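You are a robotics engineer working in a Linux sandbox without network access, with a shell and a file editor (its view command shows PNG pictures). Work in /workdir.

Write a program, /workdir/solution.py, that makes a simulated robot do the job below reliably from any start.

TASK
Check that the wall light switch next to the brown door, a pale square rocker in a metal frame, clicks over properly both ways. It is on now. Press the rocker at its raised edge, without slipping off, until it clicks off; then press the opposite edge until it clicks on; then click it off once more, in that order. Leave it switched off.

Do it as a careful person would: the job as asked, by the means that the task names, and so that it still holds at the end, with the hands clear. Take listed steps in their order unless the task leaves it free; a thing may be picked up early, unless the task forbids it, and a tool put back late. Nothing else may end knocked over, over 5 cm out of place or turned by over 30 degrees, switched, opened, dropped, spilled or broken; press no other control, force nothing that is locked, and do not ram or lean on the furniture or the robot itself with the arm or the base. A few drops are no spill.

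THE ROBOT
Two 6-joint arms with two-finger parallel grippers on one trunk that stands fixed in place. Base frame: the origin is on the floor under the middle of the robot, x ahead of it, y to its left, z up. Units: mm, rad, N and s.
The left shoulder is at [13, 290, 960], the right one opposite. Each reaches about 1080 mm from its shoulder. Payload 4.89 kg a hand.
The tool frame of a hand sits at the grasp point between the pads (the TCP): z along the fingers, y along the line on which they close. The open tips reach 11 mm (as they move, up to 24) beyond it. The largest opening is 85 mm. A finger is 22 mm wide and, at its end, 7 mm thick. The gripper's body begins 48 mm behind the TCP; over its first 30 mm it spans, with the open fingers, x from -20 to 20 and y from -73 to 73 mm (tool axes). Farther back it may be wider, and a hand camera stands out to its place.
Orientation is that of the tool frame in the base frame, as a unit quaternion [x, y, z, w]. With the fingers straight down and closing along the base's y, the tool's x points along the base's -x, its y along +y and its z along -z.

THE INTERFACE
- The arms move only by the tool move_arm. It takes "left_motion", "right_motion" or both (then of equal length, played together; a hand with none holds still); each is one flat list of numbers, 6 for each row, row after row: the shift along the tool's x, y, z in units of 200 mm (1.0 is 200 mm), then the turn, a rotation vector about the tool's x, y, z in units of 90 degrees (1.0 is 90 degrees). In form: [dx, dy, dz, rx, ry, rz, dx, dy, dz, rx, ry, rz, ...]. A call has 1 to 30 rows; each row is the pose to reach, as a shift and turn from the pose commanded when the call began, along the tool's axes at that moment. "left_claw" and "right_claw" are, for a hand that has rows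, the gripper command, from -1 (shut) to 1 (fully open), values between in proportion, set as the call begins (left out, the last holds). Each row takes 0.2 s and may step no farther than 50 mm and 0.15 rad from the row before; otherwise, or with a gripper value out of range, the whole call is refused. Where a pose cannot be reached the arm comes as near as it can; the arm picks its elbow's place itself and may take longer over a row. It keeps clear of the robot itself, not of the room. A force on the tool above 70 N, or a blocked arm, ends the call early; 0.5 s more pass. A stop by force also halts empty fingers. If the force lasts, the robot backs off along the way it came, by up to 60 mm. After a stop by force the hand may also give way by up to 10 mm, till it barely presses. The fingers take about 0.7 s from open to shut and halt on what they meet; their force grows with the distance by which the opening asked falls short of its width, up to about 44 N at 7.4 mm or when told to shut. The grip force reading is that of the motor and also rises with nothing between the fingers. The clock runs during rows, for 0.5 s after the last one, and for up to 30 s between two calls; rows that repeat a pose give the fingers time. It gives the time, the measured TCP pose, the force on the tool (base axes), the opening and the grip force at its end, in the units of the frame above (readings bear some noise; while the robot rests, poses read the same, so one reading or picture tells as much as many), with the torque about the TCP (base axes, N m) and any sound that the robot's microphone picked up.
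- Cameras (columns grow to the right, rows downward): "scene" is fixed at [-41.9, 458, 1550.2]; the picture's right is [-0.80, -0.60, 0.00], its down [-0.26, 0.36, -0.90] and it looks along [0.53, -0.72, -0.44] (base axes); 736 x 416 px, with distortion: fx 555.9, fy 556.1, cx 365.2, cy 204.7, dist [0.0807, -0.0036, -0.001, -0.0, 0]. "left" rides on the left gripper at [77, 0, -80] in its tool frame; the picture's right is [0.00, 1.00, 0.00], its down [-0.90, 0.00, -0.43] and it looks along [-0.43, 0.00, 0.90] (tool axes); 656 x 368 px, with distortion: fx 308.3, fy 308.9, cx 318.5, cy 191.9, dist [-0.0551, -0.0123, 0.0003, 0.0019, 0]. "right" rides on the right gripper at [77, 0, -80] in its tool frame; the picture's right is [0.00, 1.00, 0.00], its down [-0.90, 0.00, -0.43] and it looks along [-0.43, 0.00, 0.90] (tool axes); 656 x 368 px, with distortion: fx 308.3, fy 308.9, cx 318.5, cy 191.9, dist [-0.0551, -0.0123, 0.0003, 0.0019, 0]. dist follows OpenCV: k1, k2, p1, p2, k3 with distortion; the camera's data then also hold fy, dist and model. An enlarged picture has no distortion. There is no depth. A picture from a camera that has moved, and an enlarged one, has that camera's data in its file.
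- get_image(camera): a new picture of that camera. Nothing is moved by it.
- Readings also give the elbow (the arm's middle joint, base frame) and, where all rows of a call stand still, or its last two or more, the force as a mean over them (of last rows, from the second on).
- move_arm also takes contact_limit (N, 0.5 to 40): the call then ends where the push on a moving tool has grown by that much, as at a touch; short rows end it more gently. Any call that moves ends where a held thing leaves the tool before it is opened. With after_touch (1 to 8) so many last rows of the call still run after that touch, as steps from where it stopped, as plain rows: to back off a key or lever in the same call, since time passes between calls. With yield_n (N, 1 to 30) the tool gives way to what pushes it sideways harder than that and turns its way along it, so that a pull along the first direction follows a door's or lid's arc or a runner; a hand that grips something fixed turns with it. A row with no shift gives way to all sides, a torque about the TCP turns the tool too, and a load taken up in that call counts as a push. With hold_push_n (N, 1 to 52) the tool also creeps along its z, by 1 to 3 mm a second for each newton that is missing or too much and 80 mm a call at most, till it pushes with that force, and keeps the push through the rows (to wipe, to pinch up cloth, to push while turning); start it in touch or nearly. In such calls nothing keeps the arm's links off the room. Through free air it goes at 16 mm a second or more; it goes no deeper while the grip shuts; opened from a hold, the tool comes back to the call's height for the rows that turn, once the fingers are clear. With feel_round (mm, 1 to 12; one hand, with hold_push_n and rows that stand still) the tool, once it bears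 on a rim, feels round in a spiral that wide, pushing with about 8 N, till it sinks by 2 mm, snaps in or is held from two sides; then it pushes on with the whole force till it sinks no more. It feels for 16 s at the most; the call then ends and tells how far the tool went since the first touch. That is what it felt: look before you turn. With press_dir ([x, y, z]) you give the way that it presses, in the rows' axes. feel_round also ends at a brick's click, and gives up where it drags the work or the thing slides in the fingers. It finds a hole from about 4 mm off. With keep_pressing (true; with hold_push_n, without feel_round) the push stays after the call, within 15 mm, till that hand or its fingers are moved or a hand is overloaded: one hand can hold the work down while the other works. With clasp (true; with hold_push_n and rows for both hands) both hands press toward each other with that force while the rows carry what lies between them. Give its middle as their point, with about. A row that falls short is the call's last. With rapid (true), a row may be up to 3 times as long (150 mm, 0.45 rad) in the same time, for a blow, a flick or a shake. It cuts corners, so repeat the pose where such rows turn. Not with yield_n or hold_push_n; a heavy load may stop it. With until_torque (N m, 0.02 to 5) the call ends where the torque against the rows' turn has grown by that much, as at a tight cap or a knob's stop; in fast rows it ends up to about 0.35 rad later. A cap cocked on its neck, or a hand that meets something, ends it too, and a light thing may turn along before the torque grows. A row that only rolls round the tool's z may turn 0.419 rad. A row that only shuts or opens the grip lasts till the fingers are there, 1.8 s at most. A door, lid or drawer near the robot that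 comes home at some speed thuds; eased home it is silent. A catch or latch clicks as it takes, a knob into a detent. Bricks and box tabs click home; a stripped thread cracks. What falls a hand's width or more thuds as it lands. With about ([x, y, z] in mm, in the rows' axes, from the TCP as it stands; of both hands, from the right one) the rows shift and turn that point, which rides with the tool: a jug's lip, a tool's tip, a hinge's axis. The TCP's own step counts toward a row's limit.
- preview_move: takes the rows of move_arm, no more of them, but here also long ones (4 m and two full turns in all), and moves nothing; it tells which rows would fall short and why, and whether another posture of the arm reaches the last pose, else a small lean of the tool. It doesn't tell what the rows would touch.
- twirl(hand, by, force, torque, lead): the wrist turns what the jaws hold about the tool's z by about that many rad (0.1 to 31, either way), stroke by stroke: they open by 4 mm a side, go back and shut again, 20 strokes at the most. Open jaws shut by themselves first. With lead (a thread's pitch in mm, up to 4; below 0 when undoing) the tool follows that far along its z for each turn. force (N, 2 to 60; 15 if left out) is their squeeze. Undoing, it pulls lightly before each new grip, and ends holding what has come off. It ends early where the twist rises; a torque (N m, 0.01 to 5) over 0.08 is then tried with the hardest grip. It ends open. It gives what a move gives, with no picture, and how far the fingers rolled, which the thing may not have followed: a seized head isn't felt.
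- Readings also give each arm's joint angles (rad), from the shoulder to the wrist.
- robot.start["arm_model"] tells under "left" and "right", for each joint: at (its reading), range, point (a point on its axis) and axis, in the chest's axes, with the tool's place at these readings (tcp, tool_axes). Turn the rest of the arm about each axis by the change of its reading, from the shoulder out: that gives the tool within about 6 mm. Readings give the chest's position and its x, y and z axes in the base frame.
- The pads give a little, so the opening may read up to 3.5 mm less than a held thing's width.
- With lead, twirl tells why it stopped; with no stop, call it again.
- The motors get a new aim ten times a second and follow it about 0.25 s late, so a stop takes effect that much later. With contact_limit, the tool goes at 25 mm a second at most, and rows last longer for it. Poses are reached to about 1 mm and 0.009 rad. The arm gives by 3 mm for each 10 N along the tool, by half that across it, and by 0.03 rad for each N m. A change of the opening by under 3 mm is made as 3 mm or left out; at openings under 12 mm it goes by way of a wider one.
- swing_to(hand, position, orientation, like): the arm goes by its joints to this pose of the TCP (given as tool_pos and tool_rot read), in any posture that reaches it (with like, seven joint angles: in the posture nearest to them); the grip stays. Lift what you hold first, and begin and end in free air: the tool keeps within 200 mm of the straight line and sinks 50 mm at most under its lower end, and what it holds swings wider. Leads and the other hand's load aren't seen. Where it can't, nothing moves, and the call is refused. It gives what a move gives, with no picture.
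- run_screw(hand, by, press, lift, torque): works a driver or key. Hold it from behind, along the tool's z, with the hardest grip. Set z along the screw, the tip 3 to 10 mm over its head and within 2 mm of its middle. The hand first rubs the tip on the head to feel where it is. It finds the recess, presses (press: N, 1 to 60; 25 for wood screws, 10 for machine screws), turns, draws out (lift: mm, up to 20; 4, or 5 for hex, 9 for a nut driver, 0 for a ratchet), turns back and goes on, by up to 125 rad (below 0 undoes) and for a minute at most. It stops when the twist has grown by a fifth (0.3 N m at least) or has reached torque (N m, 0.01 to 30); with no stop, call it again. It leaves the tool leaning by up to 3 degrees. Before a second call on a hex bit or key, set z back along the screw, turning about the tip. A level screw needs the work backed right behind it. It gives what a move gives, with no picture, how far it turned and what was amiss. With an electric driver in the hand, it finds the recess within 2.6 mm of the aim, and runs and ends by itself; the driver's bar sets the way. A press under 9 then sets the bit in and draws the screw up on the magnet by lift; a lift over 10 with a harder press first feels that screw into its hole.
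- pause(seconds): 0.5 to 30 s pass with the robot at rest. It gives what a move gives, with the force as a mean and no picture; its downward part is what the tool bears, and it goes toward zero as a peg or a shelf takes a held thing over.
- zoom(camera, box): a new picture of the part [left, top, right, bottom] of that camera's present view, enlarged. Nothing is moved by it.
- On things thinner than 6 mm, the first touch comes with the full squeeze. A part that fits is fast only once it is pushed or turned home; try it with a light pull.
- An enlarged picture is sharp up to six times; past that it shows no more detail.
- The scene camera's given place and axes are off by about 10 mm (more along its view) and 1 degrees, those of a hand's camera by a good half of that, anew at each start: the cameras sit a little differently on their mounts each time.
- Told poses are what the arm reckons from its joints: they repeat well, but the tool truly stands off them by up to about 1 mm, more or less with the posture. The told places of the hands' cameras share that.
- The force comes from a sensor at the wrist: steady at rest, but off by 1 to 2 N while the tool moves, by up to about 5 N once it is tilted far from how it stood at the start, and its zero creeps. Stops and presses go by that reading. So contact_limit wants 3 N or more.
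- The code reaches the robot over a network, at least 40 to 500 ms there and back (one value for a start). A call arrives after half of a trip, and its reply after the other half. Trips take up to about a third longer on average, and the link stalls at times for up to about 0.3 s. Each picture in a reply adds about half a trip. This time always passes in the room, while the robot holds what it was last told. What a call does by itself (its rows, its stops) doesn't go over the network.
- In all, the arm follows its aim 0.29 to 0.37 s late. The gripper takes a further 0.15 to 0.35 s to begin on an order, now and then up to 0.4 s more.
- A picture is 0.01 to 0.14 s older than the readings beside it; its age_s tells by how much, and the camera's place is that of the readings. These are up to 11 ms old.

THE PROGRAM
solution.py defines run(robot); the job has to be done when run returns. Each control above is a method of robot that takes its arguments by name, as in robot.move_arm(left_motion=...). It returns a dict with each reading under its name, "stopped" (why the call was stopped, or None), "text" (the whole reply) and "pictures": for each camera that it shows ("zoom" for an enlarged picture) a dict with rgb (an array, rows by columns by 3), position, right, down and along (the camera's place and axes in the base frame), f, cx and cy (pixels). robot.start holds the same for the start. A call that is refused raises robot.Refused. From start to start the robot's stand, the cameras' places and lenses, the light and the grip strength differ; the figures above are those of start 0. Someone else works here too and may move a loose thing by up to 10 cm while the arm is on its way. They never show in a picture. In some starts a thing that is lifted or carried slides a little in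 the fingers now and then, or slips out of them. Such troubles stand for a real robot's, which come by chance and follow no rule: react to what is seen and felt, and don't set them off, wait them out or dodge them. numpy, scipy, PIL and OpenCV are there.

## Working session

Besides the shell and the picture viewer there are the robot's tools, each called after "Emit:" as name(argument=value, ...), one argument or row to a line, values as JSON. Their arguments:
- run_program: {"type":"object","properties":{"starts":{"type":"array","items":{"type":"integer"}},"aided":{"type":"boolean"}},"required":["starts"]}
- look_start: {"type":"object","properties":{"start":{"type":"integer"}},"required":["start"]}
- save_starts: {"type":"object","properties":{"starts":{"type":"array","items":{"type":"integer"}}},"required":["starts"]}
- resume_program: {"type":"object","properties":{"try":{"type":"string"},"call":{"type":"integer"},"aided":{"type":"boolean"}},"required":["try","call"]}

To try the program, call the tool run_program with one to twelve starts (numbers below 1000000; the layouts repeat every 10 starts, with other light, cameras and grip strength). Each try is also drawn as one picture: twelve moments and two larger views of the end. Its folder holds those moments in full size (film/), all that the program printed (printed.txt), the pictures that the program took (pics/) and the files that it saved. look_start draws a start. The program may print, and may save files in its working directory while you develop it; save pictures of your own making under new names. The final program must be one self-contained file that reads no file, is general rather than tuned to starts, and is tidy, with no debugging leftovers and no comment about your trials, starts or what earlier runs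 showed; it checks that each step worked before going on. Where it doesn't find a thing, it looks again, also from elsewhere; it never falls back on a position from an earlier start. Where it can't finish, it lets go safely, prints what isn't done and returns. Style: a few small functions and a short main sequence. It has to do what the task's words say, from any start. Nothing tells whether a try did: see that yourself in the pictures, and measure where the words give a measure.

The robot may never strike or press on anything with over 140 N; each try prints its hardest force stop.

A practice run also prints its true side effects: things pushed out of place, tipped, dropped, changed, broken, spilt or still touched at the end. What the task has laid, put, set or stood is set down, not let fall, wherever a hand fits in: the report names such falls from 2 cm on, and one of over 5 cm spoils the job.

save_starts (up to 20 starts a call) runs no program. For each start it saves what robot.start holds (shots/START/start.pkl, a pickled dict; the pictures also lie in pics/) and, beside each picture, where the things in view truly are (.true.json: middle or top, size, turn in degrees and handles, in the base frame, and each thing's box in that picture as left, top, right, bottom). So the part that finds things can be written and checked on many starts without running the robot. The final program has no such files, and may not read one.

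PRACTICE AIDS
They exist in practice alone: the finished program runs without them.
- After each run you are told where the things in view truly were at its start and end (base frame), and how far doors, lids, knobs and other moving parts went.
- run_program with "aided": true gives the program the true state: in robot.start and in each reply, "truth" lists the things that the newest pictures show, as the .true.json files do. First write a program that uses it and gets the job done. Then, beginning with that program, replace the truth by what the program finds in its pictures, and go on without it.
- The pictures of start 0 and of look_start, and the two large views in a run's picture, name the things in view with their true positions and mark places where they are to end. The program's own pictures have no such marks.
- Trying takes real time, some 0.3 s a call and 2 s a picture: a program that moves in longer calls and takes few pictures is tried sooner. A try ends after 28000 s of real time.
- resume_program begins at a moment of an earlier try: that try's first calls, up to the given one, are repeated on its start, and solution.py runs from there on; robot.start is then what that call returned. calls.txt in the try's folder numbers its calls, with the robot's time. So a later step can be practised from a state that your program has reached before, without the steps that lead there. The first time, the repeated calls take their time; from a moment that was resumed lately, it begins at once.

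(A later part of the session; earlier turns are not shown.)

View /tmp/a.png

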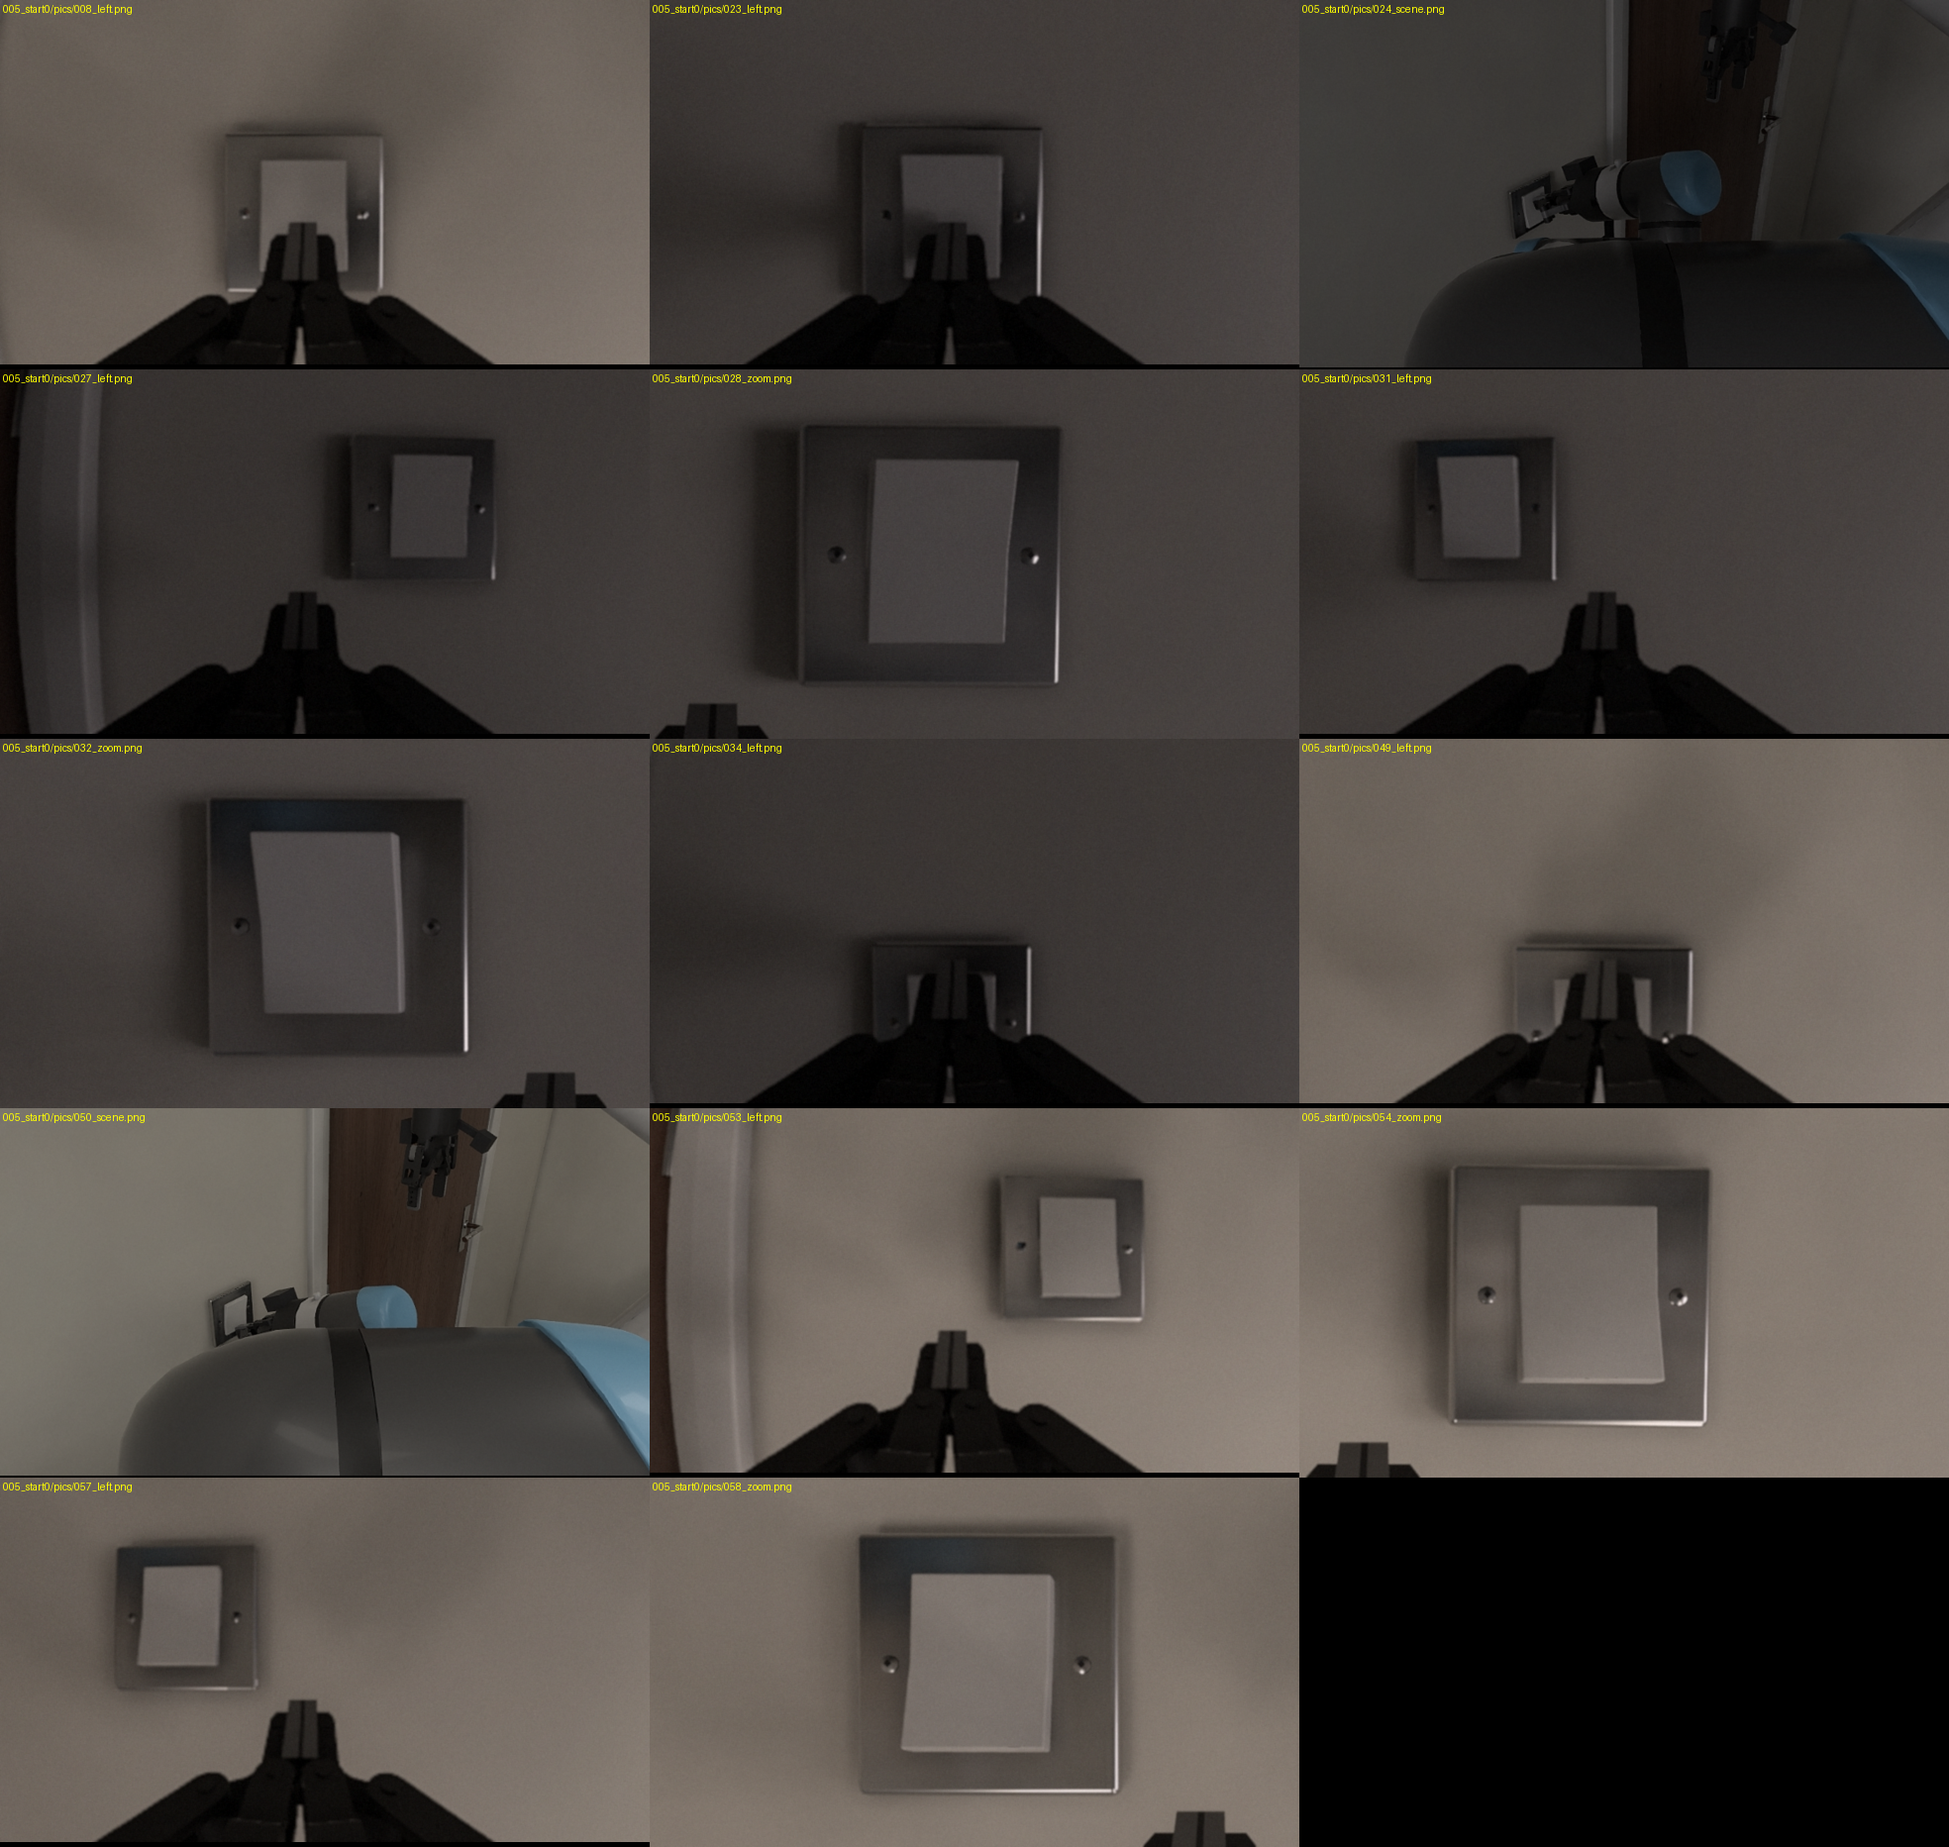

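```bash
cd /workdir; cat > solution.py <<'E'
import numpy as np, pickle
from scipy.spatial.transform import Rotation as Rot
DOWN=np.diag([-1.,1,-1])
def ori(pitch,yaw=0,roll=0):
    return Rot.from_euler('z',yaw,degrees=True).as_matrix()@Rot.from_euler('y',-pitch,degrees=True).as_matrix()@DOWN@Rot.from_euler('z',roll,degrees=True).as_matrix()
def rows_to(p0,R0,p1,R1,n=None):
    d=R0.T@(p1-p0); rv=Rot.from_matrix(R0.T@R1).as_rotvec()
    n=n or int(max(1,np.ceil(np.linalg.norm(d)/30),np.ceil(np.linalg.norm(rv)/0.12)))
    return [float(v) for k in list(range(1,n+1))+[n,n] for v in np.r_[d*k/n/200,rv*k/n/(np.pi/2)]]
def run(robot):
    st={'s':robot.start}; log={}
    def pose(h):
        s=st['s'];return np.array(s[h+'_tool_pos']),Rot.from_quat(s[h+'_tool_rot']).as_matrix()
    def go(h,p,R,**k):
        r=robot.move_arm(**{h+'_motion':rows_to(*pose(h),np.array(p,float),R)},**k); st['s']=r
        e=np.linalg.norm(np.array(r[h+'_tool_pos'])-p)
        if r['stopped'] or e>3: print(h,p,r['stopped'],r[h+'_tool_pos'])
        return r
    def px(pic,p):
        v=p-pic['position']; return pic['cx']+pic['f']*v@pic['right']/(v@pic['along']),pic['cy']+pic['f']*v@pic['down']/(v@pic['along'])
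    def shot(name,target=None,half=0):
        pic=robot.get_image(camera='left')['pictures']['left']; pic['pose']=pose('left'); log[name]=pic
        if target is not None:
            u,w=px(pic,target)
            z=robot.zoom(camera='left',box=[int(u-half),int(w-half),int(u+half),int(w+half)])['pictures']['zoom']; z['pose']=pose('left'); log[name+'_z']=z
    c=np.array(robot.start['truth'][0]['centre']); log['c']=c
    go('right',[320,-300,1280],DOWN)
    p,R=pose('left')
    go('left',[320,p[1],p[2]],DOWN,left_claw=-1)
    R=ori(65); edge=R@np.array([-11,0,24.])
    go('left',[320,80,1220],R); shot('s1')
    go('left',[320,-20,1220],R); shot('s2')
    def views(tag):
        for dy in (-60,60):
            go('left',c+[-65,dy,60],R); shot(f'{tag}{dy}',c,85)
    views('on')
    p,Rm=pose('left'); shot('tip',p+Rm@[11,0,24],40)
    go('left',c+[-22,0,20]-edge,R)
    p,Rm=pose('left'); d=Rm.T@[1.,0,0]/200
    rows=[np.r_[d*1.5*k,0,0,0] for k in range(1,27)]+[np.r_[d*(39-5*k),0,0,0] for k in range(1,5)]
    r=robot.move_arm(left_motion=[float(v) for v in np.ravel(rows)],contact_limit=6,after_touch=4); st['s']=r
    print('\n'.join(l for l in r['text'].split('\n') if not l.startswith(('right','chest','left_j','left_e','left_g','left_w'))), r['stopped'], pose('left')[0]+edge-c)
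    views('off')
    pickle.dump(log,open('log.pkl','wb'))
E
cp solution.py collect.py
```

```text
(no output)
```

Emit:
run_program(
  starts=[1,2,3,4,5,6,7,8,9,10,11,12],
  aided=true,
)

```text
start 1: the program ran to its end; ended at 29 s after 22 calls; force stops 0; side effects: none; picture: runs/006_start1/film.png
truly, at the start (base frame, mm): light switch rocker middle [535.0, 0.0, 1143.0], turned to 7.0 degrees (shut -7.0, open 7.0)
truly, at the end (base frame, mm): light switch rocker middle [535.0, 0.0, 1143.0], turned to -7.0 degrees (shut -7.0, open 7.0)
truly, parts that move: light switch rocker turns from -7 (shut) to 7 (open) degrees: 7 at the start, -7 to 7 on the way, -7 at the end
t: 23.8
left_tool_pos: [489.3, 0.1, 1163.0]
left_tool_rot: [0.001, 0.844, 0.001, 0.537]
left_force: [-0.5, -2.3, -2.7]
left_finger_gap: 0.0
left joints allow a turn about the tool's z of: [3.491, -2.618]
a touch in row 18; it went on from row 27
heard: click None [-19.29981223   0.1         19.82654738]

start 2: the program ran to its end; ended at 26 s after 22 calls; force stops 0; side effects: none; picture: runs/006_start2/film.png
truly, at the start (base frame, mm): light switch rocker middle [535.0, 50.0, 1143.0], turned to 7.0 degrees (shut -7.0, open 7.0)
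truly, at the end (base frame, mm): light switch rocker middle [535.0, 50.0, 1143.0], turned to -7.0 degrees (shut -7.0, open 7.0)
truly, parts that move: light switch rocker turns from -7 (shut) to 7 (open) degrees: 7 at the start, -7 to 7 on the way, -7 at the end
t: 21.4
left_tool_pos: [489.3, 50.1, 1163.3]
left_tool_rot: [-0.001, 0.842, 0.0, 0.539]
left_force: [1.6, -4.5, -0.9]
left_finger_gap: 0.0
left joints allow a turn about the tool's z of: [3.316, -2.618]
a touch in row 18; it went on from row 27
heard: click None [-19.29981223   0.1         20.12654738]

start 3: the program ran to its end; ended at 27 s after 22 calls; force stops 0; side effects: none; picture: runs/006_start3/film.png
truly, at the start (base frame, mm): light switch rocker middle [485.0, 0.0, 1143.0], turned to 7.0 degrees (shut -7.0, open 7.0)
truly, at the end (base frame, mm): light switch rocker middle [485.0, 0.0, 1143.0], turned to -7.0 degrees (shut -7.0, open 7.0)
truly, parts that move: light switch rocker turns from -7 (shut) to 7 (open) degrees: 7 at the start, -7 to 7 on the way, -7 at the end
t: 22.4
left_tool_pos: [438.2, 0.1, 1162.8]
left_tool_rot: [0.0, 0.842, 0.0, 0.539]
left_force: [-1.2, 2.3, 1.7]
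left_finger_gap: 0.0
left joints allow a turn about the tool's z of: [3.491, -2.443]
a touch in row 17; it went on from row 27
heard: click None [-20.39981223   0.1         19.62654738]

start 4: the program ran to its end; ended at 31 s after 22 calls; force stops 0; side effects: none; picture: runs/006_start4/film.png
truly, at the start (base frame, mm): light switch rocker middle [535.0, 0.0, 1143.0], turned to 7.0 degrees (shut -7.0, open 7.0)
truly, at the end (base frame, mm): light switch rocker middle [535.0, 0.0, 1143.0], turned to -7.0 degrees (shut -7.0, open 7.0)
truly, parts that move: light switch rocker turns from -7 (shut) to 7 (open) degrees: 7 at the start, -7 to 7 on the way, -7 at the end
t: 25.2
left_tool_pos: [488.8, 0.5, 1163.4]
left_tool_rot: [0.0, 0.843, 0.001, 0.538]
left_force: [1.3, -1.9, -1.9]
left_finger_gap: 0.0
left joints allow a turn about the tool's z of: [3.491, -2.618]
a touch in row 19; it went on from row 27
heard: click None [-19.79981223   0.5         20.22654738]

start 5: the program ran to its end; ended at 26 s after 22 calls; force stops 0; side effects: none; picture: runs/006_start5/film.png
truly, at the start (base frame, mm): light switch rocker middle [535.0, 50.0, 1143.0], turned to 7.0 degrees (shut -7.0, open 7.0)
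truly, at the end (base frame, mm): light switch rocker middle [535.0, 50.0, 1143.0], turned to -7.0 degrees (shut -7.0, open 7.0)
truly, parts that move: light switch rocker turns from -7 (shut) to 7 (open) degrees: 7 at the start, -7 to 7 on the way, -7 at the end
t: 21.9
left_tool_pos: [488.7, 49.5, 1163.3]
left_tool_rot: [-0.001, 0.844, 0.0, 0.537]
left_force: [0.0, -0.5, 0.3]
left_finger_gap: 0.0
left joints allow a turn about the tool's z of: [3.316, -2.618]
a touch in row 18; it went on from row 27
heard: click None [-19.89981223  -0.5         20.12654738]

start 6: the program ran to its end; ended at 30 s after 22 calls; force stops 0; side effects: none; picture: runs/006_start6/film.png
truly, at the start (base frame, mm): light switch rocker middle [485.0, 0.0, 1143.0], turned to 7.0 degrees (shut -7.0, open 7.0)
truly, at the end (base frame, mm): light switch rocker middle [485.0, 0.0, 1143.0], turned to -7.0 degrees (shut -7.0, open 7.0)
truly, parts that move: light switch rocker turns from -7 (shut) to 7 (open) degrees: 7 at the start, -7 to 7 on the way, -7 at the end
t: 24.1
left_tool_pos: [439.5, 0.7, 1163.3]
left_tool_rot: [-0.001, 0.843, 0.003, 0.538]
left_force: [-3.7, 0.9, -0.4]
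left_finger_gap: 0.0
left joints allow a turn about the tool's z of: [3.491, -2.443]
a touch in row 18; it went on from row 27
heard: click None [-19.09981223   0.7         20.12654738]

start 7: the program ran to its end; ended at 26 s after 22 calls; force stops 0; side effects: none; picture: runs/006_start7/film.png
truly, at the start (base frame, mm): light switch rocker middle [535.0, 0.0, 1143.0], turned to 7.0 degrees (shut -7.0, open 7.0)
truly, at the end (base frame, mm): light switch rocker middle [535.0, 0.0, 1143.0], turned to -7.0 degrees (shut -7.0, open 7.0)
truly, parts that move: light switch rocker turns from -7 (shut) to 7 (open) degrees: 7 at the start, -7 to 7 on the way, -7 at the end
t: 22.0
left_tool_pos: [488.8, -0.3, 1163.1]
left_tool_rot: [0.001, 0.843, 0.0, 0.537]
left_force: [0.2, -0.7, 1.0]
left_finger_gap: 0.0
left joints allow a turn about the tool's z of: [3.491, -2.618]
a touch in row 18; it went on from row 27
heard: click None [-19.79981223  -0.3         19.92654738]

start 8: the program ran to its end; ended at 28 s after 22 calls; force stops 0; side effects: none; picture: runs/006_start8/film.png
truly, at the start (base frame, mm): light switch rocker middle [535.0, 50.0, 1143.0], turned to 7.0 degrees (shut -7.0, open 7.0)
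truly, at the end (base frame, mm): light switch rocker middle [535.0, 50.0, 1143.0], turned to -7.0 degrees (shut -7.0, open 7.0)
truly, parts that move: light switch rocker turns from -7 (shut) to 7 (open) degrees: 7 at the start, -7 to 7 on the way, -7 at the end
t: 23.6
left_tool_pos: [488.8, 50.0, 1162.9]
left_tool_rot: [0.0, 0.845, 0.0, 0.534]
left_force: [0.3, 1.0, -1.5]
left_finger_gap: 0.0
left joints allow a turn about the tool's z of: [3.316, -2.618]
a touch in row 18; it went on from row 27
heard: click None [-19.79981223   0.          19.72654738]

start 9: the program ran to its end; ended at 29 s after 22 calls; force stops 0; side effects: none; picture: runs/006_start9/film.png
truly, at the start (base frame, mm): light switch rocker middle [485.0, 0.0, 1143.0], turned to 7.0 degrees (shut -7.0, open 7.0)
truly, at the end (base frame, mm): light switch rocker middle [485.0, 0.0, 1143.0], turned to -7.0 degrees (shut -7.0, open 7.0)
truly, parts that move: light switch rocker turns from -7 (shut) to 7 (open) degrees: 7 at the start, -7 to 7 on the way, -7 at the end
t: 24.1
left_tool_pos: [439.3, 0.2, 1163.6]
left_tool_rot: [-0.001, 0.843, -0.001, 0.537]
left_force: [-4.6, -3.8, 0.1]
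left_finger_gap: 0.0
left joints allow a turn about the tool's z of: [3.491, -2.443]
a touch in row 18; it went on from row 27
heard: click None [-19.29981223   0.2         20.42654738]

start 10: the program ran to its end; ended at 30 s after 22 calls; force stops 0; side effects: none; picture: runs/006_start10/film.png
truly, at the start (base frame, mm): light switch rocker middle [485.0, 0.0, 1143.0], turned to 7.0 degrees (shut -7.0, open 7.0)
truly, at the end (base frame, mm): light switch rocker middle [485.0, 0.0, 1143.0], turned to -7.0 degrees (shut -7.0, open 7.0)
truly, parts that move: light switch rocker turns from -7 (shut) to 7 (open) degrees: 7 at the start, -7 to 7 on the way, -7 at the end
t: 24.6
left_tool_pos: [439.6, 0.5, 1163.0]
left_tool_rot: [-0.001, 0.843, 0.002, 0.537]
left_force: [1.5, -1.0, 0.0]
left_finger_gap: 0.0
left joints allow a turn about the tool's z of: [3.491, -2.443]
a touch in row 19; it went on from row 27
heard: click None [-18.99981223   0.5         19.82654738]

start 11: the program ran to its end; ended at 29 s after 22 calls; force stops 0; side effects: none; picture: runs/006_start11/film.png
truly, at the start (base frame, mm): light switch rocker middle [535.0, 0.0, 1143.0], turned to 7.0 degrees (shut -7.0, open 7.0)
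truly, at the end (base frame, mm): light switch rocker middle [535.0, 0.0, 1143.0], turned to -7.0 degrees (shut -7.0, open 7.0)
truly, parts that move: light switch rocker turns from -7 (shut) to 7 (open) degrees: 7 at the start, -7 to 7 on the way, -7 at the end
t: 23.8
left_tool_pos: [488.7, -0.0, 1163.1]
left_tool_rot: [-0.002, 0.845, -0.002, 0.535]
left_force: [1.6, -0.4, -0.2]
left_finger_gap: 0.0
left joints allow a turn about the tool's z of: [3.491, -2.618]
a touch in row 18; it went on from row 27
heard: click None [-19.89981223   0.          19.92654738]

start 12: the program ran to its end; ended at 26 s after 22 calls; force stops 0; side effects: none; picture: runs/006_start12/film.png
truly, at the start (base frame, mm): light switch rocker middle [535.0, 50.0, 1143.0], turned to 7.0 degrees (shut -7.0, open 7.0)
truly, at the end (base frame, mm): light switch rocker middle [535.0, 50.0, 1143.0], turned to -7.0 degrees (shut -7.0, open 7.0)
truly, parts that move: light switch rocker turns from -7 (shut) to 7 (open) degrees: 7 at the start, -7 to 7 on the way, -7 at the end
t: 21.9
left_tool_pos: [488.7, 49.4, 1164.0]
left_tool_rot: [0.001, 0.843, 0.0, 0.537]
left_force: [-5.4, 0.8, 3.3]
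left_finger_gap: 0.0
left joints allow a turn about the tool's z of: [3.316, -2.618]
a touch in row 18; it went on from row 27
heard: click None [-19.89981223  -0.6         20.82654738]
```

```bash
cd /workdir; cat > /tmp/data.py <<'E'
import pickle,glob,numpy as np
from PIL import Image,ImageDraw
def logs():
    out={}
    for f in sorted(glob.glob('/workdir/runs/*/log.pkl')):
        l=pickle.load(open(f,'rb'))
        if isinstance(l,dict) and 's1' in l: out[int(f.split('start')[1].split('/')[0])]=l
    return dict(sorted(out.items()))
def grid(ims,out,cols,W,H):
    m=Image.new('RGB',(W*cols,H*((len(ims)+cols-1)//cols)))
    for k,(t,a) in enumerate(ims):
        im=Image.fromarray(np.ascontiguousarray(a)).convert('RGB').resize((W,H)); ImageDraw.Draw(im).text((3,3),str(t),fill=(255,255,0)); m.paste(im,((k%cols)*W,(k//cols)*H))
    m.save(out)
E
python3 - <<'E'
import sys; sys.path.insert(0,'/tmp')
from data import *
L=logs()
grid([(f'{s} {k}',l[k]['rgb']) for s,l in L.items() for k in ('s1','s2')],'/tmp/a.png',4,492,276)
grid([(f'{s} {k}',l[k]['rgb'][:,130:526]) for s,l in L.items() for k in ('on-60_z','on60_z','off-60_z','off60_z')],'/tmp/b.png',8,248,234)
grid([(f'{s} {k}',l[k]['rgb']) for s,l in L.items() for k in ('tip_z',)],'/tmp/c.png',4,328,186)
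for s,l in L.items(): print(s,[round(float(l[k]['rgb'].mean()),1) for k in ('on-60','on60','off-60','off60')])
E
```

```text
1 [99.0, 111.7, 48.3, 54.0]
2 [103.8, 106.7, 60.2, 61.7]
3 [93.1, 102.9, 50.2, 53.1]
4 [107.5, 114.4, 59.9, 52.2]
5 [105.6, 95.0, 55.2, 57.7]
6 [79.4, 92.5, 48.2, 52.9]
7 [92.4, 97.7, 46.4, 49.8]
8 [99.2, 107.2, 52.0, 54.6]
9 [106.5, 106.6, 52.6, 58.4]
10 [91.3, 98.4, 49.0, 52.5]
11 [100.6, 106.4, 57.3, 56.6]
12 [86.8, 100.0, 46.0, 48.9]
```

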